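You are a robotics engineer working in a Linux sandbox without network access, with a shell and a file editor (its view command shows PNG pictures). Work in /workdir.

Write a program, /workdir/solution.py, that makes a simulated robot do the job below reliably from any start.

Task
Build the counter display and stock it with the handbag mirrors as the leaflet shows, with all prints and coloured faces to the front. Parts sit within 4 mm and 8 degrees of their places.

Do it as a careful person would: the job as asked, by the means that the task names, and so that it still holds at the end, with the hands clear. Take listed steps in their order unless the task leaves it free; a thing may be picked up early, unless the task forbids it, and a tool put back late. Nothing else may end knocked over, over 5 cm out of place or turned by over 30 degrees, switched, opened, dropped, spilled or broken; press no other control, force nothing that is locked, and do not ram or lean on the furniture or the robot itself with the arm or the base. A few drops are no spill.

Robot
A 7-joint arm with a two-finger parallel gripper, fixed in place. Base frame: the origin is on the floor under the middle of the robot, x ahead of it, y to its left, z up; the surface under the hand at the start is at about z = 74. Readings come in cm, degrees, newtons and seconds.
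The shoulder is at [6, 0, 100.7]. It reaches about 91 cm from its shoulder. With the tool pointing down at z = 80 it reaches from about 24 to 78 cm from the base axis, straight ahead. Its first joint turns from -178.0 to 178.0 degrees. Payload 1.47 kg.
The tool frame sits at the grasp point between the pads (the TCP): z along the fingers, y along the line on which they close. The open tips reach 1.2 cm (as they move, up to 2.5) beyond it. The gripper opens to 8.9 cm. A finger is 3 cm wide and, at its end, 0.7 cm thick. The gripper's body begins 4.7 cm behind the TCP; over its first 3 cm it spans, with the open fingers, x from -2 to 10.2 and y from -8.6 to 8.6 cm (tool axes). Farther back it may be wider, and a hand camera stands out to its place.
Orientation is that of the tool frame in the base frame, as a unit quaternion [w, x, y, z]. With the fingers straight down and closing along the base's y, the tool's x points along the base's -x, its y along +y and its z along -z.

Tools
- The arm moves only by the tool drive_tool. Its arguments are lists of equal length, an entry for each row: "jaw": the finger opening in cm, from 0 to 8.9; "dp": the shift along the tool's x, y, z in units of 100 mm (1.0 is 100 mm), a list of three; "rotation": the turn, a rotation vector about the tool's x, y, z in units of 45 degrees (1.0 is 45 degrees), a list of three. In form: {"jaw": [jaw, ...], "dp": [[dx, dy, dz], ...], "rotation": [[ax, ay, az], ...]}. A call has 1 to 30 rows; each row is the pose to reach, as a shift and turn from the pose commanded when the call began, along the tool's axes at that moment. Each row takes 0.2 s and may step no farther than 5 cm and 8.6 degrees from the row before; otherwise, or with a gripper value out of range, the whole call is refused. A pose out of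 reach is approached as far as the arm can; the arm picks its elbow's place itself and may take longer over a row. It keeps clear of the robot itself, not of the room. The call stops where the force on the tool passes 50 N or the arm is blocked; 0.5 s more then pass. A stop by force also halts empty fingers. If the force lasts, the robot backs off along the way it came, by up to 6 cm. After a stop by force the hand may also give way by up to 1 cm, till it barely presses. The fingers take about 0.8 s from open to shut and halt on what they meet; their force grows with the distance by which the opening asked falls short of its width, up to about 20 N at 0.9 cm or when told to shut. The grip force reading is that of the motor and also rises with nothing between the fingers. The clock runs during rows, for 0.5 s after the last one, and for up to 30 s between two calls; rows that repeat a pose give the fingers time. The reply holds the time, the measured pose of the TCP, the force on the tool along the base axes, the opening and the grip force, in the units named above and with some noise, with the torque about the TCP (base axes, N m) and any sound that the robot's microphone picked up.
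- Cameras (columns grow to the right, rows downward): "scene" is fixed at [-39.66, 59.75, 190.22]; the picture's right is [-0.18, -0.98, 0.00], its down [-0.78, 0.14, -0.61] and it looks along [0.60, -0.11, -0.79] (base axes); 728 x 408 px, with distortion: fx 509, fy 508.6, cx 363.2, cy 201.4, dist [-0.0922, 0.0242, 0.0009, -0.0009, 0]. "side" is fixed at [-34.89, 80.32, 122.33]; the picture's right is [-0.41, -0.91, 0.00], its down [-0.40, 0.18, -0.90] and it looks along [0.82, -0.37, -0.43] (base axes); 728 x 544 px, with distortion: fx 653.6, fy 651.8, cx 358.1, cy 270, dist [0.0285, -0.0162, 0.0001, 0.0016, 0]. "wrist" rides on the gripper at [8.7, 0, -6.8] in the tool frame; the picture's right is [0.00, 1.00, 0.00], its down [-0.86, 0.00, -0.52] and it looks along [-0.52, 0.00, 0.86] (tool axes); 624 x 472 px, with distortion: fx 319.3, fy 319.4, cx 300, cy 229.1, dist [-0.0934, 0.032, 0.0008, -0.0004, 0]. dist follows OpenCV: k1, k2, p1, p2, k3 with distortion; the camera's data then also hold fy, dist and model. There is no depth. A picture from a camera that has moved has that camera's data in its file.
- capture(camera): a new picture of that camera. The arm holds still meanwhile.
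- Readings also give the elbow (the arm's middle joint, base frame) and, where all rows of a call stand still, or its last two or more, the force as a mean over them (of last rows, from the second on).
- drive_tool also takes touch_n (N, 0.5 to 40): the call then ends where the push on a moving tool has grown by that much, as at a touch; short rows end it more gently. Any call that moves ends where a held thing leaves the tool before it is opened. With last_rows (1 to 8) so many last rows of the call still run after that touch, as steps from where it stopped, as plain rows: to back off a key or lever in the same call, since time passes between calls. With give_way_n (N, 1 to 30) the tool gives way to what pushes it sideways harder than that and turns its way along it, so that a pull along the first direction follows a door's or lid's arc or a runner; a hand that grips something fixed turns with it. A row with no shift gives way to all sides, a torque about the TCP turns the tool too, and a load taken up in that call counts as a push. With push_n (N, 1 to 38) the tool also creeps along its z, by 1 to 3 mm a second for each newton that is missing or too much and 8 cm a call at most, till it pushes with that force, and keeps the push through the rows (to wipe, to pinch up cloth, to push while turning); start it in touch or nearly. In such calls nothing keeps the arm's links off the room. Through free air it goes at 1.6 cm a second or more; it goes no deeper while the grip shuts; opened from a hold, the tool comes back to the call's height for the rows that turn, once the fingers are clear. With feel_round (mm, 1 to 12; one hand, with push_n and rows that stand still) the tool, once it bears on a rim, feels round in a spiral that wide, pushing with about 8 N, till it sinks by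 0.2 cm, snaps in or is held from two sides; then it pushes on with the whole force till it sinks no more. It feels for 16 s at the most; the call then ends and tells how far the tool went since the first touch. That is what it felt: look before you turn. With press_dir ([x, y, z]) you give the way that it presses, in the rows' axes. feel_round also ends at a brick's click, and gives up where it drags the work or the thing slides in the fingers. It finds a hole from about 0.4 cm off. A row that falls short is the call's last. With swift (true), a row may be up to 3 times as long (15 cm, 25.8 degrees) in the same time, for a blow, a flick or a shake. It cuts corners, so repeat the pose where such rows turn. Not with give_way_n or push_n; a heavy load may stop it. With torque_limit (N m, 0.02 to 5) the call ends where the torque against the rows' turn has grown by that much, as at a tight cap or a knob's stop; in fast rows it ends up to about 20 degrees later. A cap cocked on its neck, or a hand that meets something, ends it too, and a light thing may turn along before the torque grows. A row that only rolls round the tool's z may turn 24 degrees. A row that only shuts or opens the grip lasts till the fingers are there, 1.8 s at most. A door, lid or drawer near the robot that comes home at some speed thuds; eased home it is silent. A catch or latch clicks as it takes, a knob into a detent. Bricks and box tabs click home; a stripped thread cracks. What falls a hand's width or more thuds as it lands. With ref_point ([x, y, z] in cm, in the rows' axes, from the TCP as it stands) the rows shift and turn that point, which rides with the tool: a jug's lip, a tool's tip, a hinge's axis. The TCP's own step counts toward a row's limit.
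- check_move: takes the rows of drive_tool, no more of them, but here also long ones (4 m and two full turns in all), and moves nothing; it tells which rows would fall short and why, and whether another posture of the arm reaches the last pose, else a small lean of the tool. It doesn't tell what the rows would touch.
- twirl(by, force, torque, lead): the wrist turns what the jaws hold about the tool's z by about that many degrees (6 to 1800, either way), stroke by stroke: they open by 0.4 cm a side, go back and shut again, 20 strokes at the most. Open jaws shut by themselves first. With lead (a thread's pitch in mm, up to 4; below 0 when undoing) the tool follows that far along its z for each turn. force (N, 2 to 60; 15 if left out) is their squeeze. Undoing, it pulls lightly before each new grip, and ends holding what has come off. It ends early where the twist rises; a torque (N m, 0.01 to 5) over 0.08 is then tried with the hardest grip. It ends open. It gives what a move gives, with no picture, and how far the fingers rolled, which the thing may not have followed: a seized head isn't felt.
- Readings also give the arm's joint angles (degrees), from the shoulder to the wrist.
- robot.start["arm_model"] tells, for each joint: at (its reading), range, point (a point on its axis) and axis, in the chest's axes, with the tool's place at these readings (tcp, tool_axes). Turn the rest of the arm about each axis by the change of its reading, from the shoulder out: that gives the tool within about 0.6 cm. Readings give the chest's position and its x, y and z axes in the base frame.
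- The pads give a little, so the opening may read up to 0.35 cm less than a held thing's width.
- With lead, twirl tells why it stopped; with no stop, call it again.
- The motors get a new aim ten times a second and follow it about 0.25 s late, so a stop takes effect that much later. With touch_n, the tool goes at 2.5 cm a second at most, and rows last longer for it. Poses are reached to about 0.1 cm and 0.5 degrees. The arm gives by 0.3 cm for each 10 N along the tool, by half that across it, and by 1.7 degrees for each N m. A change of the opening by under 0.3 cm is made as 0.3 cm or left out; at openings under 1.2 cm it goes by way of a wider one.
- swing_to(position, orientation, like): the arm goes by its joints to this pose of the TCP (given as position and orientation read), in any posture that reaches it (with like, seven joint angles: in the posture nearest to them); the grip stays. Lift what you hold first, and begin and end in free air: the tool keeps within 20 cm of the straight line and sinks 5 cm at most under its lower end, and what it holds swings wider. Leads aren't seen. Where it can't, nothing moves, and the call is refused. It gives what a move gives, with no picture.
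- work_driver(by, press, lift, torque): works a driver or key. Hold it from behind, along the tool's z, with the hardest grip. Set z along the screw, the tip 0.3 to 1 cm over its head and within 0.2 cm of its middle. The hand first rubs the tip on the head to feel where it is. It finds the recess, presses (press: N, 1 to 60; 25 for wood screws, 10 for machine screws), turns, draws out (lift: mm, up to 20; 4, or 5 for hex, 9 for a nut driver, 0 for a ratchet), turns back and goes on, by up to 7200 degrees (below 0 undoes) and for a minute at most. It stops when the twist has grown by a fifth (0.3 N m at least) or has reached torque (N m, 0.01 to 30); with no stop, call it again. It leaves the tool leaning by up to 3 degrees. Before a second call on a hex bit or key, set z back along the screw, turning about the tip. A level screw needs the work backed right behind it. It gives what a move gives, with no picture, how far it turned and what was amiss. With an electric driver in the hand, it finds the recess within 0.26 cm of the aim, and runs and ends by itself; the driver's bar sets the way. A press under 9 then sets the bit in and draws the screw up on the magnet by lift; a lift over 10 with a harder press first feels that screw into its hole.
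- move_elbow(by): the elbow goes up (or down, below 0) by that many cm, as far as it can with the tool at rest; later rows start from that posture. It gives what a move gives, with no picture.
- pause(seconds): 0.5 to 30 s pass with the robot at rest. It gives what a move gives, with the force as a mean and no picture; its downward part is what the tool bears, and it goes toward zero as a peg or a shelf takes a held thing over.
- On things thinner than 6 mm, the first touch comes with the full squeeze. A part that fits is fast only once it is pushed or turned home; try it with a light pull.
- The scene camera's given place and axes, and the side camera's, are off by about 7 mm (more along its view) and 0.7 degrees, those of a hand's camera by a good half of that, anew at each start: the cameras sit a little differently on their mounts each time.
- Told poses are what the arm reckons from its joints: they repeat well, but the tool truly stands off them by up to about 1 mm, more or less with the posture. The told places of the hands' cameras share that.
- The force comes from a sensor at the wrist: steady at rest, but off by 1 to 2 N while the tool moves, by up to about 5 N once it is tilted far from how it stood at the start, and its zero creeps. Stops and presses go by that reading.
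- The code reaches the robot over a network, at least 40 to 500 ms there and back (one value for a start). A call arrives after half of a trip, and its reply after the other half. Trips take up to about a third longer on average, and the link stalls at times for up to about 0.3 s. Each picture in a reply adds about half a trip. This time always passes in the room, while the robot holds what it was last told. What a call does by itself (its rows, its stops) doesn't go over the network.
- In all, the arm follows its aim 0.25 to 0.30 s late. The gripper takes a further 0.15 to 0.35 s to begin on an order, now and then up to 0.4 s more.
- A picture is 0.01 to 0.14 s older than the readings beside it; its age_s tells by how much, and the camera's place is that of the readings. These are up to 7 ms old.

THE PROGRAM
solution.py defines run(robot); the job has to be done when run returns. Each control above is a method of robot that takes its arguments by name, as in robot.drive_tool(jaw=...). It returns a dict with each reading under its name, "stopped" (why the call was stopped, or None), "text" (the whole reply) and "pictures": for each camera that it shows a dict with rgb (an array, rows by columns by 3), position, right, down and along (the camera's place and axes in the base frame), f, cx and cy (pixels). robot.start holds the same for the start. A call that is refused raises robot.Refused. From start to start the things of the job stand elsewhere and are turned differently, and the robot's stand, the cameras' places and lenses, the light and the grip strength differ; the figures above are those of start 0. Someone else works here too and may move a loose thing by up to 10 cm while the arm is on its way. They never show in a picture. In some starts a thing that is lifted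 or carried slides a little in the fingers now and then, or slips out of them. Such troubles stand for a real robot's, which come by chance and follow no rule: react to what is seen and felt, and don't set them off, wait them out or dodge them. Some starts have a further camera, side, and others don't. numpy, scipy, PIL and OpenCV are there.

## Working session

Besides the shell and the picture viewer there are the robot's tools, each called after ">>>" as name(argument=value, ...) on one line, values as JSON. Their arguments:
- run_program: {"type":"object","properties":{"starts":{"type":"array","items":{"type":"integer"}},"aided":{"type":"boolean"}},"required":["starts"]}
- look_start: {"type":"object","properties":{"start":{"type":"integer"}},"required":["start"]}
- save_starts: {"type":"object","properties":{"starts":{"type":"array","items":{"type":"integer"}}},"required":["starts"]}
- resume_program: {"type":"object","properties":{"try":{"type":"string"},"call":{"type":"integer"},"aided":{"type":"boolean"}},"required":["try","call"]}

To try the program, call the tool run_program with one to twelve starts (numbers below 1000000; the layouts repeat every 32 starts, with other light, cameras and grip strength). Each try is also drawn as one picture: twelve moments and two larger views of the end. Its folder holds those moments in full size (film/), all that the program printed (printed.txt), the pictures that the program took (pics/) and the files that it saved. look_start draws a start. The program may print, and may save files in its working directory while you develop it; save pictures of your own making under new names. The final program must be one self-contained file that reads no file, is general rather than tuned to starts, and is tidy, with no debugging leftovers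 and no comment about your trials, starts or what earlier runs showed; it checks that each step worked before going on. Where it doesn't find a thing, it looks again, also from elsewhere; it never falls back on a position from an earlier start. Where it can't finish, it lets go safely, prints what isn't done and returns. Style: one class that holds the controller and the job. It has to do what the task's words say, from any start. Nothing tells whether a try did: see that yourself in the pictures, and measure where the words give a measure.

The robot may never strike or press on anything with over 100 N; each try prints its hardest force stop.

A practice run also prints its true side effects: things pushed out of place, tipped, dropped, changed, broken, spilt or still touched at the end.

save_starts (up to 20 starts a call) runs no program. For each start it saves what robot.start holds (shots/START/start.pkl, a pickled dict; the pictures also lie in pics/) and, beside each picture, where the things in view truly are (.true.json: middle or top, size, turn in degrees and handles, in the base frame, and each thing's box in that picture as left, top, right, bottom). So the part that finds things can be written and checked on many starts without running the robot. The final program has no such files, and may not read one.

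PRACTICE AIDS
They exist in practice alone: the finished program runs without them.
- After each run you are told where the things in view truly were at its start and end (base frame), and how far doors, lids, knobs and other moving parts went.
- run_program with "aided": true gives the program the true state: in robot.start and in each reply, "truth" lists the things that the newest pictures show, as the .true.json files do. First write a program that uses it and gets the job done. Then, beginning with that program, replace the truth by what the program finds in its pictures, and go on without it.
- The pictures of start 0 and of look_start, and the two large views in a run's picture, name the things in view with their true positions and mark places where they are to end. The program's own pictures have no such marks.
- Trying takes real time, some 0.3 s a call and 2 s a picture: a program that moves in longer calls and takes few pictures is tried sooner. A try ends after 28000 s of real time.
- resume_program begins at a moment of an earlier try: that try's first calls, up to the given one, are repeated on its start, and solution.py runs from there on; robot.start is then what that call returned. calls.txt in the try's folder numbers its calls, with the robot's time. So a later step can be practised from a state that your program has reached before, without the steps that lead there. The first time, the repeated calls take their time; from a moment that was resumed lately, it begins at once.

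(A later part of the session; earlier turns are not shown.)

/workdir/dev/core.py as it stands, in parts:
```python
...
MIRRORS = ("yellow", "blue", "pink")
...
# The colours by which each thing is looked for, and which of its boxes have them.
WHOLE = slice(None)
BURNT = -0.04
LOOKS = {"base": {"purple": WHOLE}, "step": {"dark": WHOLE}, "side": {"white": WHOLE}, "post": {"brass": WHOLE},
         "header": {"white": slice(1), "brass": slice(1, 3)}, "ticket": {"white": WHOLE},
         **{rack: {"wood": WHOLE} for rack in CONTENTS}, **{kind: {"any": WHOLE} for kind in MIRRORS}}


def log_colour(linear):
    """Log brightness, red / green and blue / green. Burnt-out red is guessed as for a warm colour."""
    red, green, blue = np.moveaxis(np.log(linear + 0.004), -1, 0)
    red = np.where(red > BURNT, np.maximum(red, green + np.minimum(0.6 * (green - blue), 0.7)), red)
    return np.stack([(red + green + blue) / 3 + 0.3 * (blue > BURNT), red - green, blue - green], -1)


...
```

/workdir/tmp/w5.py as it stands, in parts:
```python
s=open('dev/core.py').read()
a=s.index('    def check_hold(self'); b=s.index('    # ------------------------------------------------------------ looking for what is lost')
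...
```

```bash
cd /workdir && python3 - <<'E'
s=open('dev/core.py').read()
s=s.replace('''WHOLE = slice(None)
BURNT = -0.04
''','''WHOLE = slice(None)
''')
s=s.replace('''{kind: {"any": WHOLE} for kind in MIRRORS}}

''','''{kind: {"any": WHOLE} for kind in MIRRORS}}
# The log of the linear level above which a colour channel counts as burnt out.
BURNT = -0.04

''',1)
s=s.replace('''"""Log brightness, red / green and blue / green. Burnt-out red is guessed as for a warm colour."""''','''"""Log brightness, red / green and blue / green. Where burnt out, red is guessed and white counts as brighter."""''')
open('dev/core.py','w').write(s)
E
awk 'length>120' dev/core.py; sed -n 303,320p dev/core.py; sed -n 420,900p dev/core.py
```

```text
    "white": [(0.15, 3), (-0.2, 0.25), (-0.35, 0.25)], "counter": [(-1.2, 0.3), (-0.16, 0.16), (-0.2, 0.2)],
}
# The colours by which each thing is looked for, and which of its boxes have them.
WHOLE = slice(None)
LOOKS = {"base": {"purple": WHOLE}, "step": {"dark": WHOLE}, "side": {"white": WHOLE}, "post": {"brass": WHOLE},
         "header": {"white": slice(1), "brass": slice(1, 3)}, "ticket": {"white": WHOLE},
         **{rack: {"wood": WHOLE} for rack in CONTENTS}, **{kind: {"any": WHOLE} for kind in MIRRORS}}
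# The log of the linear level above which a colour channel counts as burnt out.
BURNT = -0.04


def log_colour(linear):
    """Log brightness, red / green and blue / green. Where burnt out, red is guessed and white counts as brighter."""
    red, green, blue = np.moveaxis(np.log(linear + 0.004), -1, 0)
    red = np.where(red > BURNT, np.maximum(red, green + np.minimum(0.6 * (green - blue), 0.7)), red)
    return np.stack([(red + green + blue) / 3 + 0.3 * (blue > BURNT), red - green, blue - green], -1)


                       *(low_grips((x, 0, 2.75), ACROSS_Y, 5.5, opening, 0.7, 10 + 0.1 * x * x - opening, ACROSS_Z)
                         for x in (0, 4, -4) for opening in (7.0, 6.2))),
    **{kind: MIRROR_GRIPS for kind in MIRRORS},
}

# ---------------------------------------------------------------- the job

# How deep each part goes into its seat, and the turns about z that leave it as it was.
DEPTH = {"side": 1.1, "step": 1.0, "post": 1.4, "ticket": 1.0, "header": 3.5, "yellow": 1.2, "blue": 1.2, "pink": 1.2}
SYMMETRY = {"step": (0, 180), "post": range(0, 360, 30)}
# The leaflet's rows from the top, left to right as seen from the front.
ROWS = {"top": ("pink", "yellow", "blue"), "middle": ("blue", "pink", "yellow"), "bottom": ("yellow", "blue", "pink")}
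# Middle and radius of the stretch of counter that is searched.
WORKPLACE = np.array([35.0, 8.0]), 78
STANDOFF = 7.0
# The slides in the fingers that are looked for, and the parts that show one only by their few cross edges.
SLIDES = {"side": (0.6, 1.6, 2.6), "post": (0.6, 1.6, 2.6), "header": (0.6, 1.6), "ticket": (0.4, 1.1)}
EDGE_ON = ("side", "ticket")
# How far a part can shift and turn in its seat.
PLAY = (0.08, 0.08, 0.03, 0.4, 0.4, 0.6)
# How far each joint sweeps the hand, against the first.
SWEEP = np.array([1, 1, 1, 1, 0.5, 0.5, 0.3])
# Where a seat is felt for, in cm along the pads and across them.
SEARCH = 0.11 * np.array([(0, 0)] * 2 + [(s * along, s * across) for along, across in (
    (1, 0), (0, 1), (2.2, 0), (3.4, 0), (1, 1), (1, -1), (4.6, 0), (0, 2), (5.8, 0)) for s in (1, -1)])


class Trouble(Exception):
    """A step did not work."""


class NoWay(Trouble):
    """The arm has no safe way to a pose."""


class DisplayBuilder:
    """The controller and the job."""

    def __init__(self, robot):
        self.robot = robot
        self.random = np.random.default_rng(0)
        self.hand = SimpleNamespace(kind="hand", on=None, rel=np.eye(4), lost=False)
        self.things, self.stages, self.seats, self.in_the_way = [], [], [], []
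        self.base = self.grip = self.hold = self.area = None
        self.setbacks = Counter()
        self.table = 74.0
        self.counter = np.zeros(3)
        self.mount_error = np.eye(4)
        self.take_reply(robot.start)
        self.aim, self.jaw = self.tool, min(self.gap, 8.9)
        arm, chest = robot.start["arm_model"], np.eye(4)
        chest[:3] = np.c_[np.array(robot.start["chest axes"]).T, robot.start["chest position"]]
        self.arm = SimpleNamespace(
            at=np.array(arm["at"]) * DEG, range=np.array(arm["range"]) * DEG, points=apply(chest, arm["point"]),
            axes=unit(np.array(arm["axis"]) @ chest[:3, :3].T),
            tool=chest @ np.r_[np.c_[np.array(arm["tool_axes"]).T, arm["tcp"]], [[0, 0, 0, 1]]])
        self.shoulder = self.arm.points[1]

    # ------------------------------------------------------------ the things

    def add(self, kind, rel, on=None):
        """A thing rides on another, on the hand or on the counter (None); loose ones lie where they came to rest."""
        thing = SimpleNamespace(kind=kind, model=MODELS[kind], rel=rel, on=on, placed=False, loose=False, lost=False,
                                last=rel, hints=[], searches=0, least_share=0.5 if kind == "step" else 0.35)
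        self.things.append(thing)
        return thing

    def pose(self, thing):
        return np.eye(4) if thing is None else self.pose(thing.on) @ thing.rel

    def middle(self, thing):
        return apply(self.pose(thing), thing.model.middle)

    def put(self, thing, pose, on):
        thing.on, thing.rel = on, inv(self.pose(on)) @ pose

    @property
    def held(self):
        return next(iter(self.riders(self.hand)), None)

    def known(self):
        return [t for t in self.things if not self.root(t).lost]

    def riders(self, thing):
        return [t for t in self.things if t.on is thing]

    def of_kind(self, *kinds):
        return [t for t in self.things if t.kind in kinds]

    def family(self, thing):
        return [thing] + [t for rider in self.riders(thing) for t in self.family(rider)]

    def root(self, thing):
        return thing if thing.on is None else self.root(thing.on)

    def obstacles(self, but=()):
        """Boxes round everything that the hand could hit; the counter comes last."""
        boxes = [self.pose(t) @ t.model.solid for t in self.things
                 if t.on is not self.hand and not any(t is b for b in but)]
        return np.concatenate(boxes + [[MAST, box(-150, 150, -150, 150, 0, self.table)]])

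    # ------------------------------------------------------------ kinematics

    def forward(self, joints):
        """Tool pose, and a point and the direction of each joint axis."""
        pose, points, axes = np.eye(4), [], []
        for point, axis, angle in zip(self.arm.points, self.arm.axes, joints - self.arm.at):
            points.append(apply(pose, point))
            axes.append(pose[:3, :3] @ axis)
            step = twist([0, 0, 0, *(axis * angle)])
            step[:3, 3] = point - step[:3, :3] @ point
            pose = pose @ step
        return pose @ self.arm.tool, np.array(points), np.array(axes)

    def inverse(self, goal, seed):
        """Joints near the seed that reach the goal with the elbow up and off the stops, or None."""
        low, high = self.arm.range.T + [[10 * DEG], [-10 * DEG]]
        low[1], low[3] = -60 * DEG, 25 * DEG
        joints = np.clip(seed, low, high)
        for count in range(40):
            pose, points, axes = self.forward(joints)
            error = np.r_[goal[:3, 3] - pose[:3, 3], 30 * cv2.Rodrigues(goal[:3, :3] @ pose[:3, :3].T)[0].ravel()]
            jacobian = np.r_[np.cross(axes, pose[:3, 3] - points).T, 30 * axes.T]
            free = np.ones(7)
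            for _ in range(2):
                step = free * (jacobian.T @ np.linalg.solve(jacobian * free @ jacobian.T + np.eye(6), error))
                free *= ~((joints <= low) & (step < 0) | (joints >= high) & (step > 0))
            if count < 25 and free.all():
                spare = np.linalg.svd(jacobian)[2][-1]
                step -= spare * (spare @ (joints * [0, 0, 0.7, 0, 0.2, 0, 0]))
            step = np.clip(joints + step * min(1, 0.4 / max(np.abs(step).max(), 1e-9)), low, high) - joints
            if np.abs(step).max() < 0.002:
                break
            joints = joints + step
        return joints if np.linalg.norm(error) < 0.15 else None

    def strain(self, joints):
        """How awkward a posture is: a swung elbow, a stretched arm, joints near their stops."""
        near = np.clip(0.45 - np.minimum(joints - self.arm.range[:, 0], self.arm.range[:, 1] - joints), 0, None)
        swung = 0.3 * (joints[2] ** 2 + joints[4] ** 2) + 2 * (np.sin(joints[1]) * np.sin(joints[2])) ** 2
        return swung + 6 * near @ near + 6 * max(0, 0.8 - joints[3]) ** 2

    def posture(self, goal):
        """The least awkward joints that reach the goal, or None."""
        flange = apply(goal, FLANGE) - self.shoulder
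        if np.linalg.norm(flange) > 72.5:
            return None
        azimuth = heading(flange)
        roll = (azimuth - heading(goal[:3, 1]) + 90) % 360 - 180
        seeds = [(0, roll)] if abs(roll) < 140 else [(60, 165), (-60, -165), (-60, 165), (60, -165), (0, roll)]
        found = [self.inverse(goal, np.array([azimuth - 0.7 * swivel, 15, swivel, 110, 0, 60, wrist]) * DEG)
                 for swivel, wrist in seeds]
        return min((q for q in found if q is not None), key=self.strain, default=None)

    # ------------------------------------------------------------ moving

    def take_reply(self, reply):
        w, x, y, z = reply["orientation"]
        self.hand.rel = twist(np.r_[reply["position"], Rotation.from_quat([x, y, z, w]).as_rotvec()])
        self.joints = np.array(reply["joint angles"]) * DEG
        self.gap = reply["finger_gap"]
        self.stopped = reply["stopped"]

    @property
    def tool(self):
        return self.hand.rel

    def follow(self, poses, **options):
        """Drive through the poses; False if the arm was stopped on the way."""
        for first in range(0, len(poses), 30):
            path = [self.aim, *poses[first:first + 30]]
            rows = np.array([untwist(inv(self.aim) @ p) for p in path[1:]])
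            self.take_reply(self.robot.drive_tool(
                jaw=[self.jaw] * len(rows), dp=(rows[:, :3] / 10).tolist(),
                rotation=(rows[:, 3:] / (45 * DEG)).tolist(), **options))
            self.aim = path[-1]
            if self.stopped:
                way = [p for a, b in zip(path, path[1:]) for p in between(a, b, np.linspace(0, 1, 20))]
                self.aim = min(way, key=lambda p: np.linalg.norm((p - self.tool)[:3]))
            if np.any(np.array(apart(self.aim, self.tool)) > (0.6, 2.5)):
                self.aim = self.tool
            self.check_grip()
            if self.stopped or self.aim is not path[-1] and len(poses) > first + 30:
                return False
        return True

    def check_grip(self):
        if self.held and ("left the tool" in (self.stopped or "") or self.gap < 0.6 * self.grip.width):
            self.aim = self.tool
            self.lose(self.held, "slipped out of the fingers")

    def glide(self, goal, pace=3.0, **options):
        """Move straight to the goal, by at most pace cm a row, and come to rest there."""
        distance, angle = apart(self.aim, goal)
        n = int(max(distance / pace, angle / 6.0)) + 1
        shares = np.arange(1, n + 1) / n
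        if n > 1 and pace > 1:
            shares = np.cumsum(np.r_[0.5, np.ones(n - 1), 0.5]) / n
        return self.follow(between(self.aim, goal, [*shares, 1]), **options)

    def set_jaw(self, opening):
        self.jaw = float(opening)
        self.follow([self.aim])

    def clearance(self, poses, obstacles, gap=None, load=None):
        """Smallest gap between the obstacles and the hand, with its load, at these poses."""
        body = hand_boxes(self.gap if gap is None else gap)
        if load is None:
            load = [t.rel @ t.model.solid for t in self.riders(self.hand)]
        body = np.concatenate([body, *load])
        return gap_between((np.array(poses)[:, None] @ body).reshape(-1, 4, 4), obstacles)

    def link_clearance(self, postures, obstacles):
        boxes = []
        for joints in postures:
            points = self.forward(joints)[1]
            boxes += [beam(points[3], points[4], 6.5), beam(points[4], points[6], 5.0)]
        return gap_between(np.array(boxes), obstacles)

    def raised(self, pose, joints, height):
        """The pose lifted to a height, and drawn in or pushed out as far as the elbow's range needs."""
        if pose[2, 3] > height - 1:
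            return pose, joints
        relief = unit((apply(pose, FLANGE) - self.shoulder) * [1, 1, 0]) * np.sign(joints[3] - 2.0)
        for draw in range(0, 28, 3):
            lifted = frame(*relief * draw + [0, 0, height - pose[2, 3]]) @ pose
            found = self.inverse(lifted, joints)
            if found is not None and min(joints[3] - 0.05, 0.5) < found[3] < max(joints[3], 2.7):
                return lifted, found
        return None, None

    def rise(self):
        """Lift the hand off whatever it is close to."""
        if self.clearance([self.tool], self.obstacles()) < 4:
            pose = self.raised(self.aim, self.joints, self.aim[2, 3] + 6)[0]
            if pose is not None:
                self.glide(pose, 1.0)

    def ascents(self, pose, joints, heights, obstacles):
        """For each height, the way up from the pose or None: straight up to a bend, and on to the top."""
        gap = self.clearance([pose], obstacles)
        need, bend = min(1.5, gap - 0.3, 0.4 * gap), pose
        for height in heights:
            top, found = self.raised(pose, joints, height)
            if top is None or self.clearance(between(bend, top, np.linspace(0, 1, 14)), obstacles) < need:
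                yield None
                continue
            bend = top if np.allclose(top[:2], pose[:2]) else bend
            yield SimpleNamespace(bend=bend, top=top, joints=found)

    def route(self, goal, end, lift=True):
        """The ways up from the tool and from the goal to the lowest clear swing."""
        obstacles, best = self.obstacles(), (0.0, None)
        heights = np.arange(4 * (min(self.tool[2, 3], goal[2, 3]) // 4), self.table + 56, 4.0)
        for up, down in zip(self.ascents(self.tool, self.joints, heights * lift, obstacles),
                            self.ascents(goal, end, heights, obstacles)):
            if up is None or down is None:
                continue
            count = 3 + int(np.abs((down.joints - up.joints) * SWEEP).max() / 0.03)
            postures = np.linspace(up.joints, down.joints, count)
            room = min(self.clearance([self.forward(q)[0] for q in postures], obstacles),
                       self.link_clearance(postures[::3], obstacles) + 1)
            if room > 4.0:
                return up, down
            if room > best[0] + 0.5:
                best = room, (up, down)
        if best[1] is None:
            raise NoWay("there is no clear way")
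        return best[1]

    def swing(self, goal, end):
        """Go by the joints, in legs short enough to stay close to the planned arc; False if stopped."""
        begin, done = self.joints, 0.0
        leg = 1 / (int(np.abs((end - begin) * SWEEP).max() / (65 * DEG)) + 1)
        while done < 0.999:
            joints = begin + (end - begin) * min(1, done + leg)
            pose = goal if done + leg > 0.999 else self.forward(joints)[0]
            x, y, z, w = Rotation.from_matrix(pose[:3, :3]).as_quat().tolist()
            try:
                self.take_reply(self.robot.swing_to(position=pose[:3, 3].tolist(), orientation=[w, x, y, z],
                                                    like=(joints / DEG).tolist()))
            except self.robot.Refused:
                leg /= 2
                if leg < 0.03:
                    raise NoWay("the arm cannot swing that way") from None
                continue
            self.aim, done = self.tool if self.stopped else pose, done + leg
            self.check_grip()
            if self.stopped:
                return False
        return True

    def travel(self, goal):
        """Bring the hand to the goal, clear of everything that is known."""
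        end = self.posture(goal)
        if end is None:
            raise NoWay("a pose is out of reach")
        obstacles, going = self.obstacles(), True
        need = min(2.0, self.clearance([self.tool, goal], obstacles) - 0.3)
        if np.abs(end - self.joints).max() > 35 * DEG or \
                self.clearance(between(self.tool, goal, np.linspace(0, 1, 20)), obstacles) < need:
            up, down = self.route(goal, end)
            while going and up.top is not self.tool:
                stage = up.top if up.bend is self.tool else up.bend
                going = self.glide(stage)
                up, down = self.route(goal, end, lift=apart(self.tool, stage)[0] < 1.0)
            going = going and self.swing(down.top, down.joints) and (down.bend is down.top or self.glide(down.bend))
        if not (going and self.glide(goal)) or apart(self.tool, goal)[0] > 1.0:
            raise Trouble(f"the arm did not arrive ({self.stopped})")

    # ------------------------------------------------------------ pictures and model fitting

    def snap(self):
        """A picture of the hand camera, whose told place also gives the finest reading of the tool's pose."""
        picture, told = self.robot.capture(camera="wrist")["pictures"]["wrist"], np.eye(4)
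        u, _, vt = np.linalg.svd(np.array([picture["right"], picture["down"], picture["along"]]).T)
        told[:3] = np.c_[u @ vt, picture["position"]]
        self.hand.rel = told @ inv(MOUNT)
        rgb = np.asarray(picture["rgb"])
        return SimpleNamespace(
            rgb=rgb, linear=cv2.GaussianBlur((rgb.astype(np.float32) / 255) ** 2.2, (0, 0), 0.65), told=told,
            tool=self.tool, gap=self.gap, focal=np.array([picture["f"], picture.get("fy", picture["f"])]),
            centre=np.array([picture["cx"], picture["cy"]]), dist=picture.get("dist", np.zeros(5)), maps=None)

    def camera(self, view):
        return view.told @ self.mount_error

    def project(self, view, points, border=3):
        """Pixels of the points, and which of them are in the picture."""
        local = apply(inv(self.camera(view)), points)
        x, y = (local[..., k] / np.maximum(local[..., 2], 0.1) for k in (0, 1))
        k1, k2, p1, p2 = view.dist[:4]
        r = np.minimum(x * x + y * y, 4)
        gain = 1 + k1 * r + k2 * r * r
        pixels = np.stack([x * gain + 2 * p1 * x * y + p2 * (r + 2 * x * x),
                           y * gain + p1 * (r + 2 * y * y) + 2 * p2 * x * y], -1) * view.focal + view.centre
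        size = np.array(view.rgb.shape[1::-1])
        return pixels, (local[..., 2] > 1) & ((pixels > border) & (pixels < size - 1 - border)).all(-1)

    def blockers(self, view, but=()):
        """Boxes that hide things in this view."""
        boxes = [view.tool @ grown(hand_boxes(view.gap)[:-2], 0.12)]
        for thing in self.known():
            if not any(thing is b for b in but):
                boxes.append(view.tool @ thing.rel @ grown(thing.model.solid, 0.08) if thing.on is self.hand
                             else self.pose(thing) @ grown(thing.model.boxes, 0.08))
        return np.concatenate(boxes)

    def outline(self, view, edges, boxes):
        """The edge samples that the view shows: points, pixels, normals and pixel gradients."""
        camera = self.camera(view)
        points = edges[:, :3] + edges[:, 6:] * unit(np.cross(edges[:, 3:6], edges[:, :3] - camera[:3, 3]))
        pixels, shown = self.project(view, points, 5)
        along = self.project(view, points + 0.01 * edges[:, 3:6])[0] - pixels
        scale = 0.01 * view.focal[0] / np.linalg.norm(points - camera[:3, 3], axis=1)
        shown &= np.linalg.norm(along, axis=1) > 0.2 * scale
        shown[shown] = ~hidden(points[shown], camera[:3, 3], boxes)
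        points, pixels, normals = points[shown], pixels[shown], unit(along[shown]) @ [[0, 1], [-1, 0]]
        trust = np.ones(len(points))
        if len(points):
            i, j = cKDTree(pixels).query_pairs(7, output_type="ndarray").T
            across = np.abs(((pixels[i] - pixels[j]) * normals[i]).sum(1))
            crowded = (np.abs((normals[i] * normals[j]).sum(1)) > 0.97) & (across > 0.5) & (across < 2.8)
            trust[np.r_[i[crowded], j[crowded]]] = 0.2
        slope = np.stack([self.project(view, points + 0.01 * axis)[0] - pixels for axis in np.eye(3)], 2) / 0.01
        return SimpleNamespace(points=points, pixels=pixels, normals=normals, slope=slope, trust=trust,
                               say=np.ones(len(points)))

    @staticmethod
    def pixel_motion(seen, axes):
        """Pixel shift of each sample per unit of shift and turn along the given frame's axes."""
        spin = np.cross(axes[:3, :3].T[None], (seen.points - axes[:3, 3])[:, None]).transpose(0, 2, 1)
        return np.concatenate([seen.slope @ axes[:3, :3], seen.slope @ spin], 2)

    @staticmethod
    def nearest_edges(view, seen, reach):
        """Offset (px) along each normal to the likeliest edge in the picture, and its strength, 0 to 1."""
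        steps = np.arange(-np.ceil(reach) - 1, np.ceil(reach) + 1.1, 0.5)
        across = seen.pixels[:, None] + seen.normals[:, None] * steps[:, None]
        along = seen.normals[:, None] @ [[0, 1], [-1, 0]]
        profile = sum(cv2.remap(view.linear, (across + k * along).astype(np.float32), None, cv2.INTER_LINEAR,
                                borderMode=cv2.BORDER_REPLICATE) for k in (-2, -1, 0, 1, 2)) / 5
        rise = profile[:, 2:] - profile[:, :-2]
        level = profile[:, 2:-2].max(1, keepdims=True) * 0.1 + profile[:, 1:-1] + 0.004
        contrast = 116 * np.linalg.norm(rise / level ** 0.545, axis=2)
        rise, steps = np.linalg.norm(rise, axis=2), steps[1:-1]
        peak = (rise[:, 1:-1] >= rise[:, :-2]) & (rise[:, 1:-1] > rise[:, 2:])
        merit = peak * contrast[:, 1:-1] / (contrast[:, 1:-1] + 20) * np.exp(-(steps[1:-1] / reach) ** 2)
        rows, best = np.arange(len(merit)), merit.argmax(1) + 1
        before, top, after = (rise[rows, best + k] for k in (-1, 0, 1))
        offset = steps[best] + np.clip(0.25 * (before - after) / np.minimum(before - 2 * top + after, -1e-9), -0.5, 0.5)
        strength = contrast[rows, best] * (merit.max(1) > 0)
        return offset, strength ** 2 / (strength ** 2 + 25)

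    @staticmethod
    def edge_layers(view, faint):
        """Edge strength, 0 to 1, for each of eight directions of the normal; and where it is at its crest."""
        image = cv2.GaussianBlur(view.rgb.astype(np.float32), (0, 0), 0.9)
        gx, gy = (cv2.Sobel(image, cv2.CV_32F, *d, scale=1 / 8) for d in ((1, 0), (0, 1)))
        xx, xy, yy = (gx * gx).sum(2), (gx * gy).sum(2), (gy * gy).sum(2)
        angle, power = np.arctan2(2 * xy, xx - yy), xx + yy
        layers = [power / (power + faint) * np.clip(np.cos(angle - k * np.pi / 4), 0, 1) ** 3 for k in range(8)]
        return np.array(layers, np.float32), power > 0.55 * cv2.dilate(power, np.ones((3, 3)))

    def edge_maps(self, view):
        """Edge evidence for each direction, at three degrees of blur."""
        if view.maps is None:
            layers = self.edge_layers(view, 60)[0]
            view.maps = np.array([[cv2.GaussianBlur(layer, (0, 0), blur) - 0.7 * cv2.blur(layer, (31, 31))
                                   for layer in layers] for blur in (4.0, 2.0, 0.8)], np.float16)
        return view.maps

    def best_shift(self, sights, spread):
        """Search the spread for the small motion that lays the samples on the most edges."""
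        tracks = []
        for view, seen, motion in sights:
            pick = self.random.permutation(len(motion))[:160]
            layer = np.round(np.arctan2(*seen.normals[pick].T[::-1]) / (np.pi / 8)).astype(int) % 8
            trust = seen.trust ** 0.3 * seen.say
            tracks.append((self.edge_maps(view), layer, seen.pixels[pick], motion[pick], trust[pick]))
        total = sum(track[4].sum() for track in tracks)
        shifts = np.r_[np.zeros((1, 6)), self.random.uniform(-2.2, 2.2, (4000, 6)) * spread]
        for level, keep, scatter in ((0, 60, 0.35), (1, 30, 0.18), (1, 15, 0.08), (2, 8, 0.04), (2, 1, 0)):
            score = -0.004 * ((shifts / spread) ** 2).sum(1)
            for maps, layer, pixels, motion, trust in tracks:
                limits = np.array(maps.shape[:1:-1])[:, None] - 1
                spots = np.clip(pixels[:, :, None] + motion @ shifts.T + 0.5, 0, limits).astype(int)
                score += trust @ maps[level, layer[:, None], spots[:, 1], spots[:, 0]].astype(np.float32) / total
            shifts = shifts[np.argsort(-score)[:keep]]
            best, copies = shifts[0], np.repeat(shifts, 1500 // keep, 0)
            shifts = np.r_[shifts, copies + self.random.normal(0, scatter, copies.shape) * spread]
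        return best

    def fit(self, group, views, spread, axes=None, start=None, calibrate=False, hunt=True):
        """Fit group[0], with the other things of the group riding along, to the views.

        spread is the doubt in its pose (cm and degrees) along the axes, which are its own
        unless given; for a held thing, poses are in the tool frame. Returns the pose, the share
        of edges found, and how many were in sight.
        """
        thing, held = group[0], group[0].on is self.hand
        rels = [inv(self.pose(thing)) @ self.pose(t) for t in group]
        edges = np.vstack([moved(rel, t.model.edges) for rel, t in zip(rels, group)])
        boxes = grown(np.concatenate([rel @ t.model.boxes for rel, t in zip(rels, group)]), -0.015)
        pose = prior = start if start is not None else thing.rel if held else self.pose(thing)
        axes = prior if axes is None else axes
        spread = np.array(spread, float) * [1, 1, 1, DEG, DEG, DEG]
        doubt = np.r_[spread, 0.4, 0.4, 0.7, 0.6 * DEG, 0.6 * DEG, 0.6 * DEG] if calibrate else spread
        others = [self.blockers(view, group) for view in views]

        def sights():
            for view, blockers in zip(views, others):
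                origin = view.tool if held else np.eye(4)
                place = origin @ pose
                seen = self.outline(view, moved(place, edges), np.concatenate([place @ boxes, blockers]))
                if len(seen.points):
                    if held and thing.kind in EDGE_ON:
                        rarity = 1 / np.maximum(((seen.normals @ seen.normals.T) ** 2 > 0.6).mean(1), 0.15)
                        seen.say = rarity / rarity.mean()
                    yield view, seen, self.pixel_motion(seen, origin @ axes)

        first = list(sights())
        if sum(len(motion) for _, _, motion in first) < 12:
            return SimpleNamespace(pose=pose, share=0.0, count=0)
        blur = max(np.percentile(np.linalg.norm(motion * spread, axis=(1, 2)), 80) for _, _, motion in first)
        if blur > 2.5 and hunt and not calibrate:
            pose = axes @ twist(self.best_shift(first, spread)) @ inv(axes) @ pose
        for reach in (6, 5, 4, 3, 2, 2) if calibrate else (4, 3, 2, 1.6, 1.6):
            rows, offsets, weights, trust = [np.zeros((0, len(doubt)))], [[]], [[]], [[]]
            for view, seen, motion in sights():
                lead = np.zeros(seen.pixels.shape)
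                if reach == 6:
                    slack = np.array([0.7, 0.7, 0.5, 0.005, 0.005, 0.015])
                    lead = motion @ self.best_shift([(view, seen, motion)], slack)
                if calibrate:
                    motion = np.concatenate([motion, -self.pixel_motion(seen, self.camera(view))], 2)
                seen.pixels += lead
                offset, strength = self.nearest_edges(view, seen, reach)
                offset += (lead * seen.normals).sum(1)
                rows.append((seen.normals[:, :, None] * motion).sum(1))
                offsets.append(offset), weights.append(strength), trust.append(seen.trust * seen.say)
```

```bash
cd /workdir && sed -n 900,1380p dev/core.py
```

```text
                offsets.append(offset), weights.append(strength), trust.append(seen.trust * seen.say)
            rows, offsets, weights, trust = (np.concatenate(v) for v in (rows, offsets, weights, trust))
            drift = np.r_[untwist(inv(axes) @ pose @ inv(prior) @ axes), untwist(self.mount_error)][:len(doubt)]
            step = np.zeros(len(doubt))
            for _ in range(4):
                miss = offsets - rows @ step
                weight = weights * trust / (1 + (miss / (0.3 * reach)) ** 2) ** 1.5
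                weight /= 0.6 ** 2 * max(1, len(rows) / 150)
                normal = rows.T @ (rows * weight[:, None]) + np.diag(doubt ** -2)
                step = np.linalg.solve(normal, rows.T @ (weight * offsets) - drift / doubt ** 2)
            pose = axes @ twist(step[:6]) @ inv(axes) @ pose
            if calibrate:
                self.mount_error = self.mount_error @ twist(step[6:])
        share = (trust * weights * np.exp(-(miss / 1.1) ** 4)).sum() / max(trust.sum(), 1)
        return SimpleNamespace(pose=pose, share=share, count=len(rows))

    def vantage(self, target, azimuth, pitch, distance):
        """Tool pose from which the hand camera looks at the target, pitch degrees down."""
        tool = downward(azimuth, 58.84 - pitch)
        camera = tool @ MOUNT
        return frame(*(np.asarray(target) - camera[:3, 2] * distance - camera[:3, 3])) @ tool

    # ------------------------------------------------------------ finding things

    def overview(self, azimuths, radius=47.0):
        """Pictures from high above the counter, in these directions from the shoulder."""
        views = []
        for azimuth in azimuths:
            spot = apply(frame(*self.shoulder[:2], self.table, azimuth), [radius + 9, 0, 0])
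            with suppress(NoWay):
                self.travel(self.vantage(spot, azimuth + 180, 100, 52))
                views.append(self.snap())
        return views or [self.snap()]

    def look_at(self, target, azimuth, pitch, distance):
        """A picture of the target from as near to the wished side as the arm can safely come; or None."""
        obstacles = self.obstacles()
        for swing, steeper, farther in sorted(product((0, 20, -20, 45, -45), (0, 12, 25), (0, 6, 13)),
                                              key=lambda c: abs(c[0]) + 1.5 * c[1] + 3 * c[2]):
            tool = self.vantage(target, azimuth + swing, min(pitch + steeper, 100), distance + farther)
            if np.linalg.norm((tool[:3, 3] - self.shoulder)[:2]) < 68 and self.clearance([tool], obstacles) > 3.5:
                joints = self.posture(tool)
                if joints is not None and self.strain(joints) < 3 and self.link_clearance([joints], obstacles) > 3:
                    with suppress(NoWay):
                        self.travel(tool)
                        return self.snap()
        return None

    def look_round(self, target, distance, swing=0):
        """Pictures of the target from above and from three sides."""
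        azimuth = heading(target - self.shoulder)
        views = [self.look_at(target, azimuth + swing + side, pitch, distance)
                 for side, pitch in ((-100, 62), (180, 85), (100, 62), (20, 60))]
        views = [view for view in views if view is not None]
        return views if len(views) > 1 else views + self.overview((azimuth - 15, azimuth + 15))

    def colours_at(self, view, points, but=()):
        """Colours, taken against the counter, of those of the points that the view shows."""
        pixels, shown = self.project(view, points)
        shown &= ~hidden(points, self.camera(view)[:3, 3], self.blockers(view, but))
        columns, rows = np.round(pixels[shown]).astype(int).T
        return log_colour(view.linear[rows, columns]) - self.counter

    def read_counter(self, views, centre, reach):
        """Take the commonest near-grey colour on the counter round the centre as the reference for all colours."""
        points = np.c_[centre + self.random.uniform(-reach, reach, (4000, 2)), np.full(4000, self.table)]
        colours = np.vstack([self.colours_at(view, points) for view in views]) + self.counter
        colours[:, 0] = np.minimum(colours[:, 0], BURNT)
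        near = (np.abs(colours[:, 1:]) < 0.4).all(1)
        for _ in range(5):
            self.counter = np.median(colours[near], 0)
            near = (np.abs(colours - self.counter) < (0.35, 0.08, 0.08)).all(1)

    def cues(self, thing, rest):
        """For each colour of the thing, as it lies in the given way: points that have it and points that do not."""
        if thing.kind in ("leaflet", "plan"):
            return [("white", *thing.model.probes)]
        cues = []
        for colour, parts in LOOKS[thing.kind].items():
            boxes = rest @ thing.model.boxes[parts]
            low, high = corners(boxes).min((0, 1)), corners(boxes).max((0, 1))
            points = self.random.uniform(low - (2.5, 2.5, 0), high + (2.5, 2.5, 0), (20000, 3))
            layers = 1 if high[2] - low[2] < 3 or colour == "white" else 4
            points[:, 2] = high[2] - 0.15 - self.random.integers(layers, size=len(points)) * (high[2] - low[2]) / 5
            riders = [rest @ inv(self.pose(thing)) @ self.pose(t) @ t.model.boxes for t in self.family(thing)[1:]]
            if riders:
                points = points[~hidden(points, np.array([0, 0, 500.0]), np.concatenate(riders))]
            beside = within(points, grown(boxes, 2.0)) & ~within(points, grown(boxes, 0.7))
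            cues.append((colour, points[within(points, boxes)][:90], points[beside][:90]))
        return cues

    def colour_map(self, views, colour, grid, heights):
        """For each height over the counter, how much of the colour the views show above the grid's points."""
        sums = {z: np.zeros((2, *grid.shape[:2]), np.float32) for z in heights}
        coarse, index = grid[::4, ::4], np.dstack(np.indices(grid.shape[:2], np.float32)[::-1] / 4)
        for view in views:
            match = likeness(log_colour(view.linear) - self.counter, colour)
            image = np.dstack([match, np.ones(match.shape)]).astype(np.float32)
            for outline in self.project(view, corners(view.tool @ grown(hand_boxes(view.gap)[:10], 0.2)))[0]:
                cv2.fillConvexPoly(image, cv2.convexHull(outline.astype(np.int32)), (0, 0))
            for z, total in sums.items():
                pixels = self.project(view, np.dstack([coarse, np.full(coarse.shape[:2], self.table + z)]))[0]
                pixels = cv2.remap(pixels.astype(np.float32), index, None, cv2.INTER_LINEAR,
                                   borderMode=cv2.BORDER_REPLICATE)
                total += np.moveaxis(cv2.remap(image, pixels, None, cv2.INTER_LINEAR), 2, 0)
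        return {z: match / (seen + 0.1) for z, (match, seen) in sums.items()}

    def propose(self, thing, views, rest, centre, radius, taken):
        """Poses near the centre, outside the taken boxes, where the pictures have the thing's colours and shape."""
        cues = self.cues(thing, rest)
        points = np.vstack([group for cue in cues for group in cue[1:]])
        margin, size = int(2 * np.linalg.norm(points[:, :2], axis=1).max()) + 2, int(4 * radius)
        span = (np.arange(size + 2 * margin) - margin) / 2 - radius
        grid = np.stack(np.meshgrid(span + centre[0], span + centre[1], indexing="ij"), -1)
        probes = []
        for colour, inside, beside in cues:
            maps = self.colour_map(views, colour, grid, {*inside[:, 2], *beside[:, 2]})
            probes += [(maps[p[2]], sign / len(group) / len(cues))
                       for sign, group in ((1, inside), (-1, beside)) for p in group]
        best, best_yaw = np.zeros((2, size, size), np.float32)
        for yaw in range(0, 360, 5):
            score = np.zeros((size, size), np.float32)
            cells = np.round(2 * apply(turn("z", yaw), points)[:, :2]).astype(int) + margin
            for (i, j), (layer, weight) in zip(cells, probes):
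                score += weight * layer[i:i + size, j:j + size]
            best_yaw[score > best] = yaw
            best = np.maximum(best, score)
        spots, found = grid[margin:-margin, margin:-margin], []
        best[np.abs(np.linalg.norm(spots - self.shoulder[:2], axis=2) - 60) > 42] = 0
        extent = np.maximum(np.abs(cues[0][1][:, :2]).max(0) * 0.6, 2.0)
        while len(found) < 8 and best.max() > max(0.1, 0.6 * found[0][0] if found else 0):
            peak = np.unravel_index(best.argmax(), best.shape)
            place = frame(*spots[peak], self.table, best_yaw[peak])
            if gap_between(place @ rest @ thing.model.boxes, taken) > 0:
                found.append((best[peak], place @ rest))
            best[(np.abs((spots - spots[peak]) @ place[:2, :2]) < extent).all(2)] = 0
        return found

    def locate(self, thing, views):
        """Look for a thing that stands on the counter, away from all that is known; whether it was found.

        The base comes first, and gives a rough measure of the hand camera's place.
        """
        group, options = self.family(thing), []
        others = grown(self.obstacles(group + self.of_kind("sign rack") * (thing.kind == "header"))[:-1], -0.5)
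        spread = (1.5 if thing.kind == "step" else 0.6, 0.6, 0.3 if thing.kind == "header" else 0.1, 0.3, 0.3, 2)
        for score, pose in self.propose(thing, views, np.eye(4), *WORKPLACE, others):
            for spin in (0, 180) if thing.kind in ("base", "parts rack", "sign rack") else (0,):
                thing.rel = pose @ turn("z", spin)
                fit = self.fit(group, views, spread)
                options.append((fit.share * min(1, fit.count / 60), score, fit.pose))
        share, _, thing.rel = max(options, key=lambda o: o[0] + 0.5 * o[1], default=(0, 0, NOWHERE))
        if options and thing.kind == "base":
            fit = self.fit(group, views, (0.5, 0.5, 0.05, 0.1, 0.1, 1), calibrate=True)
            share, thing.rel = fit.share, fit.pose
        if share < 0.4:
            thing.rel = NOWHERE
        return share >= 0.4

    def calibrate(self, overview):
        """Measure the base, the counter's height and the hand camera's place from pictures all round the base."""
        middle = apply(self.pose(self.base), [0, 0, DECK])
        views = [self.look_at(middle, heading(middle - self.shoulder) + swing, pitch, 26)
                 for swing, pitch in ((-110, 60), (-170, 55), (100, 80), (30, 55))]
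        views = [view for view in views if view is not None] + overview
        self.base.rel = self.fit([self.base], views, (0.4, 0.4, 0.3, 0.1, 0.1, 1), calibrate=True).pose
        fits = [self.fit([self.base], views, (0.05, 0.05, 0.05, 0.1, 0.1, 0.2), start=self.base.rel @ turn("z", spin))
                for spin in (0, 180)]
        self.base.rel = max(fits, key=lambda f: f.share).pose
        fit = self.fit([self.base], views, (0.1, 0.1, 0.2, 0.1, 0.1, 0.3), calibrate=True)
        if fit.share < 0.6:
            raise Trouble("the base cannot be measured")
        self.base.rel, self.table = fit.pose, fit.pose[2, 3]

    def face_at(self, part, pose, views, names):
        """The named tint that the views show where the part's front would be in this pose; None if they miss it."""
        facing = [v for v in views if unit(self.camera(v)[:3, 3] - pose[:3, 3]) @ pose[:3, 1] < -0.2]
        spots = apply(pose, FRONTS[part.kind])
        colours = np.vstack([self.colours_at(v, spots, [part]) for v in facing] + [np.zeros((0, 3))])
        if len(colours) < 12:
            return None
        tint, count = colours[:, 1:].mean(0), None if part.lost else 1
        return min(names, key=lambda name: np.linalg.norm((tint - TINTS[name][:count]) * (2, 1), axis=1).min())

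    def read_front(self, part, views):
        """Turn the part's model the way it faces and give a mirror its colour; whether the views show that."""
        names = (*MIRRORS, "mirror") if part.kind in MIRRORS else (part.kind, "blank")
        for spin in (0, 180):
            face = self.face_at(part, self.pose(part) @ turn("z", spin), views, names)
            if face == "blank":
                part.rel = part.rel @ turn("z", spin + 180)
                return True
            if face in MODELS:
                part.kind, part.model, part.rel = face, MODELS[face], part.rel @ turn("z", spin)
                return True
        return False

    def read_fronts(self, parts):
        """Look at the parts from either side till it is clear which way each of them faces."""
        target = np.mean([apply(self.pose(part), [0, 0, 2.5]) for part in parts], 0)
        normal = self.pose(parts[0])[:3, 1]
        azimuth = heading(normal * np.sign(normal @ (target - self.shoulder)))
        views = []
        for spin, pitch in ((0, 55), (180, 55), (30, 45), (150, 65)):
            view = self.look_at(target, azimuth + spin, pitch, 26)
            if view is not None:
                self.refresh(self.root(parts[0]), view)
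                views.append(view)
                parts = [part for part in parts if not self.read_front(part, views)]
            if not parts:
                return
        raise Trouble(f"the front of a {parts[0].kind} is not to be seen")

    def take_stock(self, views, optional):
        """Find everything that the job needs in the views, and the cards that stand in the way."""
        self.things, self.mount_error = [], np.eye(4)
        self.read_counter(views, np.array([55, 5]), 25)
        for kind in ("base", "leaflet", "plan", "parts rack", "mirror rack", "sign rack", *["step"] * 3, "header"):
            thing = self.add(kind, NOWHERE)
            for part, rel in CONTENTS.get(kind, ()):
                self.add(part, rel, thing)
            if not self.locate(thing, views) and kind not in optional:
                raise Trouble(f"the {kind} is not to be seen")
            if kind == "base":
                self.base = thing
                self.read_counter(views, thing.rel[:2, 3] + 4 * unit(thing.rel[:2, 3]), 20)
        self.things = [t for t in self.things if t.rel is not NOWHERE]
        self.calibrate(views)
        standing = [t for t in self.things if t.on is None]
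        for thing in standing[1:]:
            thing.rel = self.fit(self.family(thing), views, (0.3, 0.3, 0.1, 0.2, 0.2, 0.7)).pose
        self.area = np.array([t.rel[:2, 3] for t in standing])
        header, rack = self.of_kind("header")[0], self.of_kind("sign rack")[0]
        if apart(self.pose(header), self.pose(rack) @ HEADER_SLOT)[0] < 1.2:
            header.on, header.rel = rack, HEADER_SLOT
        for parts in (self.of_kind("ticket"), [header], self.of_kind(*MIRRORS)):
            self.read_fronts(parts)

    def survey(self):
        """Take stock of the counter, from other places each time that something is missed; whether that worked."""
        self.glide(frame(z=10) @ self.aim)
        for azimuths, radius, optional in ((range(-55, 96, 30), 47, ()), (range(-70, 111, 30), 40, ()),
                                           (range(-62, 104, 27), 52, ("leaflet", "plan"))):
< truncated lines 244-253 >
...lay(self, thing):
        """Note that a thing has to be looked for; till then it counts as standing at or under its last place."""
        thing.rel = thing.last = self.pose(thing)
        if thing.on is self.hand:
            thing.rel = frame(z=min(0, self.table + 2 - apply(thing.last, thing.model.hull)[:, 2].min())) @ thing.last
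        thing.on, thing.lost, thing.searches = None, True, 0

    def lose(self, thing, why):
        self.mislay(thing)
        raise Trouble(f"the {thing.kind} {why}")

    def refresh(self, thing, view):
        """Update the place of a thing that rests on the counter, with all that it carries."""
        fit = self.fit(self.family(thing), [view], (0.25, 0.25, 0.06, 0.15, 0.15, 1.0), frame(*self.middle(thing)))
        if fit.count >= 40:
            if fit.share < thing.least_share:
                self.lose(thing, "is not where it was")
            thing.rel = fit.pose

    def refine(self, part, view):
        """Update the place of a part within the play of its seat; False if the view shows that it is not there."""
        fit = self.fit(self.family(part), [view], PLAY)
        if fit.count >= 40 and fit.share > 0.45:
            self.put(part, fit.pose, part.on)
        return fit.count < 40 or fit.share >= part.least_share

    def stands_true(self, part, views):
        """Whether the part is seen where it was set, and fits no better a little way off; if it does, that is noted."""
        there, beside = (self.fit([part], views, spread) for spread in (PLAY, (0.3, 0.3, 0.2, 3, 3, 2.5)))
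        if there.count < 60 or there.share > max(0.3, beside.share - 0.27):
            return True
        self.put(part, beside.pose, part.on)
        return False

    def track(self, thing, view, shaded=False):
        """Check that a thing is in its place, and update that; shaded by the fingers, it may be too faint to tell."""
        self.refresh(self.root(thing), view)
        if thing.on is not None and not self.refine(thing, view) and not shaded:
            self.lose(thing, "is not in its place")

    def check_hold(self, part, view, margin=0.15):
        """Measure how the part lies in the fingers: as before or, if that fits better by the margin, slid or swung."""
        pinch, is_post = self.grip.pinch, part.kind == "post"
        lean, twisting = heading(-self.tool[2, [2, 0]]) / (1 if is_post else 2), 4 if part.kind in MIRRORS else 0.5
        down = pinch @ turn("y", lean)

        def slid(drop):
            aside = 0.03 + (0.5 if is_post else 0.8 * drop) * abs(np.sin(lean * DEG))
            spread = (aside, 0.08, 0.45, 0.3 + 0.3 * twisting, 1.0, twisting)
            return self.fit([part], [view], spread, down, down @ frame(z=drop) @ inv(down) @ self.hold)

        def swung(drop, angle):
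            start = down @ frame(z=drop) @ turn("y", angle) @ inv(down) @ self.hold
            return self.fit([part], [view], (0.3, 0.1, 0.3, 0.7, 9, 1.0), pinch, start)

        def challenged(fit, rivals):
            rival = max(rivals, key=lambda f: f.share)
            return rival if rival.share > fit.share + margin else fit

        before = part.rel if apart(part.rel, self.hold)[0] > 0.6 else self.hold
        best = self.fit([part], [view], (0.02, 0.08, 0.015, 0.4, 0.2, 0.5), pinch, before)
        margin = min(margin, 0.05 if part.loose and best.share < 0.7 else 0.1 if is_post else 0.15)
        best = challenged(best, map(slid, SLIDES.get(part.kind, [0.6])))
        if best.share < 0.45 and part.kind == "side":
            best = challenged(best, (swung(drop, angle) for drop in (0, 1.5) for angle in range(-36, 37, 18)))
        elif best.share < 0.55 or part.loose:
            best = challenged(best, [swung(0, 0)])
        part.rel = best.pose
        return best.count < 40 or best.share > 0.35

    # ------------------------------------------------------------ looking for what is lost

    def new_edges(self, view, kind, blurs):
        """Edge maps without the edges that the hand and the known things account for; those on the cards count less."""
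        known, printed = np.zeros((2, *view.rgb.shape[:2]), np.uint8)
        for patch in self.project(view, corners(view.tool @ grown(hand_boxes(view.gap)[:10], 0.1)))[0]:
            cv2.fillConvexPoly(known, cv2.convexHull(patch.astype(np.int32)), 1)
        for thing in self.known():
            pose = view.tool @ thing.rel if thing.on is self.hand else self.pose(thing)
            boxes = np.concatenate([pose @ grown(thing.model.boxes, -0.015), self.blockers(view, [thing])])
            seen = self.outline(view, moved(pose, thing.model.edges), boxes)
            along = seen.normals @ [[0, 5], [-5, 0]]
            dashes = np.stack([seen.pixels - along, seen.pixels + along], 1)
            cv2.polylines(known, dashes.round().astype(np.int32), False, 1, 4)
            if thing.kind not in RESTS:
                face = np.mgrid[-1:1:30j, -1:0, -1:1:30j].reshape(3, -1).T
                pixels, shown = self.project(view, apply(pose @ thing.model.boxes[0], face), -60)
                if shown.any():
                    cv2.fillConvexPoly(printed, cv2.convexHull(pixels[shown].astype(np.int32)), 1)
        layers, crest = self.edge_layers(view, 25)
        layers *= (crest & (known == 0)) * (1 - 0.6 * printed)
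        if kind == "post":
            layers *= 0.3 + 0.7 * cv2.dilate(likeness(log_colour(view.linear) - self.counter, "brass"), np.ones((7, 7)))
        maps = np.empty((len(blurs), *layers.shape), np.float16)
        for (level, blur), (k, layer) in product(enumerate(blurs), enumerate(layers)):
            wide = cv2.dilate(layer, cv2.getStructuringElement(cv2.MORPH_ELLIPSE, (2 * blur - 1,) * 2))
            maps[level, k] = cv2.GaussianBlur(wide, (0, 0), 0.8 * blur) - 0.7 * cv2.blur(wide, (8 * blur + 21,) * 2)
        return maps

    def evidence(self, views, maps, edges, turns, places, balance):
        """How well the edges lie on the maps in each pose; balance discounts finds that all run one way."""
        scores = np.zeros(len(turns))
        for first in range(0, len(turns), 3000):
            some = slice(first, first + 3000)
            points, tangents = (edges[:, k:k + 3] @ turns[some].transpose(0, 2, 1) for k in (0, 3))
            points += places[some, None]
            for view, layers in zip(views, maps):
                camera = self.camera(view)
                normals = unit(np.cross(tangents, points - camera[:3, 3]))
                pixels, shown = self.project(view, points + edges[:, 6:] * normals)
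                angles = np.arctan2(normals @ camera[:3, 1], normals @ camera[:3, 0])
                layer = np.round(angles / (np.pi / 8)).astype(int) % 8
                spots = (pixels * shown[..., None] + 0.5).astype(int)
                found = (layers[layer, spots[..., 1], spots[..., 0]] * shown).astype(np.float32)
                one_way = np.abs((found * np.exp(0.25j * np.pi * np.arange(8))[layer]).mean(1))
                scores[some] += found.mean(1) - balance * one_way
        return scores

    def tumbled(self, part, views, centre, radius):
        """Poses near the centre in which the part, lying or leaning anyhow, explains edges that nothing else does."""
        random, n = self.random, int(min(50000 + 8000 * radius, 300000))
        hull, edges = part.model.hull - part.model.middle, moved(frame(*-part.model.middle), part.model.edges)
        size = np.linalg.norm(hull, axis=1).max()
        turns = Rotation.from_rotvec(random.normal(size=(n, 3)) * random.choice([0, 0.15, 0.5], (n, 1)))
        turns = turns * Rotation.create_group("O")[random.integers(24, size=n)]
        turns = (Rotation.from_rotvec(random.uniform(0, 2 * np.pi, (n, 1)) * [0, 0, 1]) * turns).as_matrix()
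        places = np.c_[centre[:2] + random.normal(0, radius / 2, (n, 2)), np.full(n, self.table)]
        toppled = slice(n // 3)
        falls = random.normal(0, (0.8, 0.8, 0.2), places[toppled].shape)
        turns[toppled] = Rotation.from_rotvec(falls).as_matrix() @ part.rel[:3, :3]
        places[toppled, :2] = (places[toppled] + 2 * centre)[:, :2] / 3
        places[toppled, :2] += (radius > 4) * size / 2 * np.cross(falls, [0, 0, 1])[:, :2]
        feet = places + random.normal(0, size / 3, (n, 3))
        others = np.concatenate([self.pose(t) @ t.model.boxes for t in self.known() if t.on is not self.hand])
        for other, top in zip(others, corners(others)[..., 2].max(1)):
            feet[:, 2] = other[2, 3]
            borne = within(feet, other[None]) & (random.random(n) < (0.85 if top < self.table + 3 else 0.3))
            places[borne, 2] = np.maximum(places[borne, 2], top)
        places[:, 2] -= (turns[:, 2] @ hull.T).min(1)
        maps = [self.new_edges(view, part.kind, (round(1.3 * size), 3, 2, 1)) for view in views]
        balance = 0.0 if part.kind == "post" else 0.7
        for level, samples, keep, scatter in (
                (0, 30, 3000, 0.13 * size), (0, 50, 1500, 0.09 * size), (1, 50, 800, 0.35), (1, 60, 300, 0.25),
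                (2, 80, 150, 0.15), (2, 100, 100, 0.1), (2, 100, 60, 0.06), (3, 150, 8, 0)):
            some = edges[random.permutation(len(edges))[:samples]]
            scores = self.evidence(views, [m[level] for m in maps], some, turns, places, balance)
            order = np.argsort(-scores)
            order = order[~within(places[order], others) & (places[order, 2] > self.table)]
            cells = np.c_[places / 1.2, turns[:, :, 1:].reshape(-1, 6) / 0.5].round()[order]
            order = order[np.sort(np.unique(cells, axis=0, return_index=True)[1])][:keep]
            turns, places = turns[order], places[order]
            if scatter:
                parents = np.repeat(np.arange(len(order)), 12000 // keep)
                noise = random.normal(0, scatter, (len(parents), 6))
                nudges = Rotation.from_rotvec(noise[:, 3:] / levers(part.model)).as_matrix()
                turns = np.r_[turns, turns[parents] @ nudges]
                places = np.r_[places, places[parents] + noise[:, :3]]
        return [np.r_[np.c_[r, p - r @ part.model.middle], [[0, 0, 0, 1]]] for r, p in zip(turns, places)]

    def has_room(self, thing, pose):
        """Whether the thing can be there: neither sunk into the counter nor in the place of another."""
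        others = [apply(self.pose(t), t.model.bulk) for t in self.known() if t is not thing]
        return apply(pose, thing.model.hull)[:, 2].min() > self.table - 1.2 and \
            np.linalg.norm(others - apply(pose, thing.model.bulk), axis=1).min() > 0.85

    def fit_guess(self, thing, views, pose, spread, hunt=True):
        """Fit a thing from a guess at its pose; the fit's weight grows with the edges found."""
        fit = self.fit(self.family(thing), views, spread, frame(*apply(pose, thing.model.middle)), pose, hunt=hunt)
        if thing.kind == "post":
            colours = np.vstack([self.colours_at(view, apply(fit.pose, BRASS), [thing]) for view in views])
            fit.share += 0.35 * likeness(colours, "brass").sum() / (len(colours) + 1) - 0.11
        fit.share *= self.has_room(thing, fit.pose)
        fit.weight = (fit.share - 0.3) * np.sqrt(fit.count)
        return fit

    def polish(self, thing, views, pose, tries):
        """The best of several fits that start close to the pose."""
        middle, spread = frame(*thing.model.middle), (0.3, 0.3, 0.3, 8, 8, 8)
        best = self.fit_guess(thing, views, pose, spread, False)
        for _ in range(tries):
            nudge = twist(self.random.normal(0, np.r_[0.1, 0.1, 0.1, 0.25 / levers(thing.model)]))
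            fit = self.fit_guess(thing, views, best.pose @ middle @ nudge @ inv(middle), spread, False)
            best = max(best, fit, key=lambda f: f.weight)
        return best

    def settle(self, part, views, fit):
        """The fit of the part resting squarely on what is under it, if the views allow that; else the given fit."""
        pose, middle = fit.pose, apply(fit.pose, part.model.middle)
        rest = max(RESTS[part.kind], key=lambda r: r[2, :3] @ pose[2, :3])
        others = np.concatenate([self.pose(t) @ t.model.boxes for t in self.known() if t.on is None])
        tops = [top for other, top in zip(others, corners(others)[..., 2].max(1))
                if within(np.array([[*middle[:2], other[2, 3]]]), other[None])[0]]
        flat = frame(*middle[:2], max([self.table] + tops), heading(pose[:3, :3] @ rest[0, :3])) @ rest
        if apart(flat, pose)[1] < 12 and abs(apply(flat, part.model.middle)[2] - middle[2]) < 0.5:
            square = self.fit_guess(part, views, flat, (0.15, 0.15, 0.06, 0.1, 0.1, 2))
            if square.share > fit.share - 0.04:
                return square
        return fit

    def search(self, thing, views, centre, radius):
        """The best fit of a lost thing: where it was, anywhere by its colours, or close by in any attitude."""
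        guesses = [(pose, (0.2, 0.2, 0.15, 1, 1, 1)) for pose in (thing.rel, *thing.hints)]
        taken = grown(self.obstacles([t for t in self.things if self.root(t).lost])[:-1], -0.5)
        for rest in RESTS[thing.kind]:
            proposals = self.propose(thing, views, rest, centre[:2], radius + 2, taken)[:3]
            guesses += [(pose, (0.8, 0.8, 0.1, 0.3, 0.3, 2)) for _, pose in proposals]
        if thing.kind in GRIPS:
            guesses += [(pose, (0.1, 0.1, 0.1, 1, 1, 1)) for pose in self.tumbled(thing, views, centre, radius)]
        return max((self.fit_guess(thing, views, *guess) for guess in guesses), key=lambda fit: fit.weight)

    def right_way_round(self, thing, views):
        """Of the thing's pose and its half turns, the fit that agrees best with edges, faces and how it stood."""
        pivot = frame(*thing.model.bulk if thing.kind in ("post", *MIRRORS) else thing.model.middle)
        flips = [pivot @ turn(axis, 180) @ inv(pivot) for axis in ("zxy" if thing.kind in GRIPS else "z")]
        starts = [thing.rel @ flip @ frame(z=slide) for flip in [np.eye(4)] + flips
                  for slide in ((0, 3, -3) if thing.kind == "post" else (0,))]
        fits = [self.fit_guess(thing, views, pose, (0.2, 0.2, 0.2, 1.5, 1.5, 1.5)) for pose in starts]
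        fits = [self.polish(thing, views, fit.pose, 4) for fit in fits] if thing.kind in GRIPS else fits
        habit = 0.1 if thing.kind in ("ticket", "header", "mirror rack") else 0.01
        back = "mirror" if thing.kind in MIRRORS else "blank"

        def merit(fit):
            score = fit.weight / max(1, *(f.weight for f in fits))
            score += habit * (np.trace(fit.pose[:3, :3].T @ thing.last[:3, :3]) + fit.pose[2, 2])
            for pose, due in ((fit.pose, thing.kind), (fit.pose @ flips[0], back)) if thing.kind in FRONTS else ():
                face = self.face_at(thing, pose, views, (thing.kind, back))
                score += 0 if face is None else 0.3 if face == due else -0.3
            return score
```

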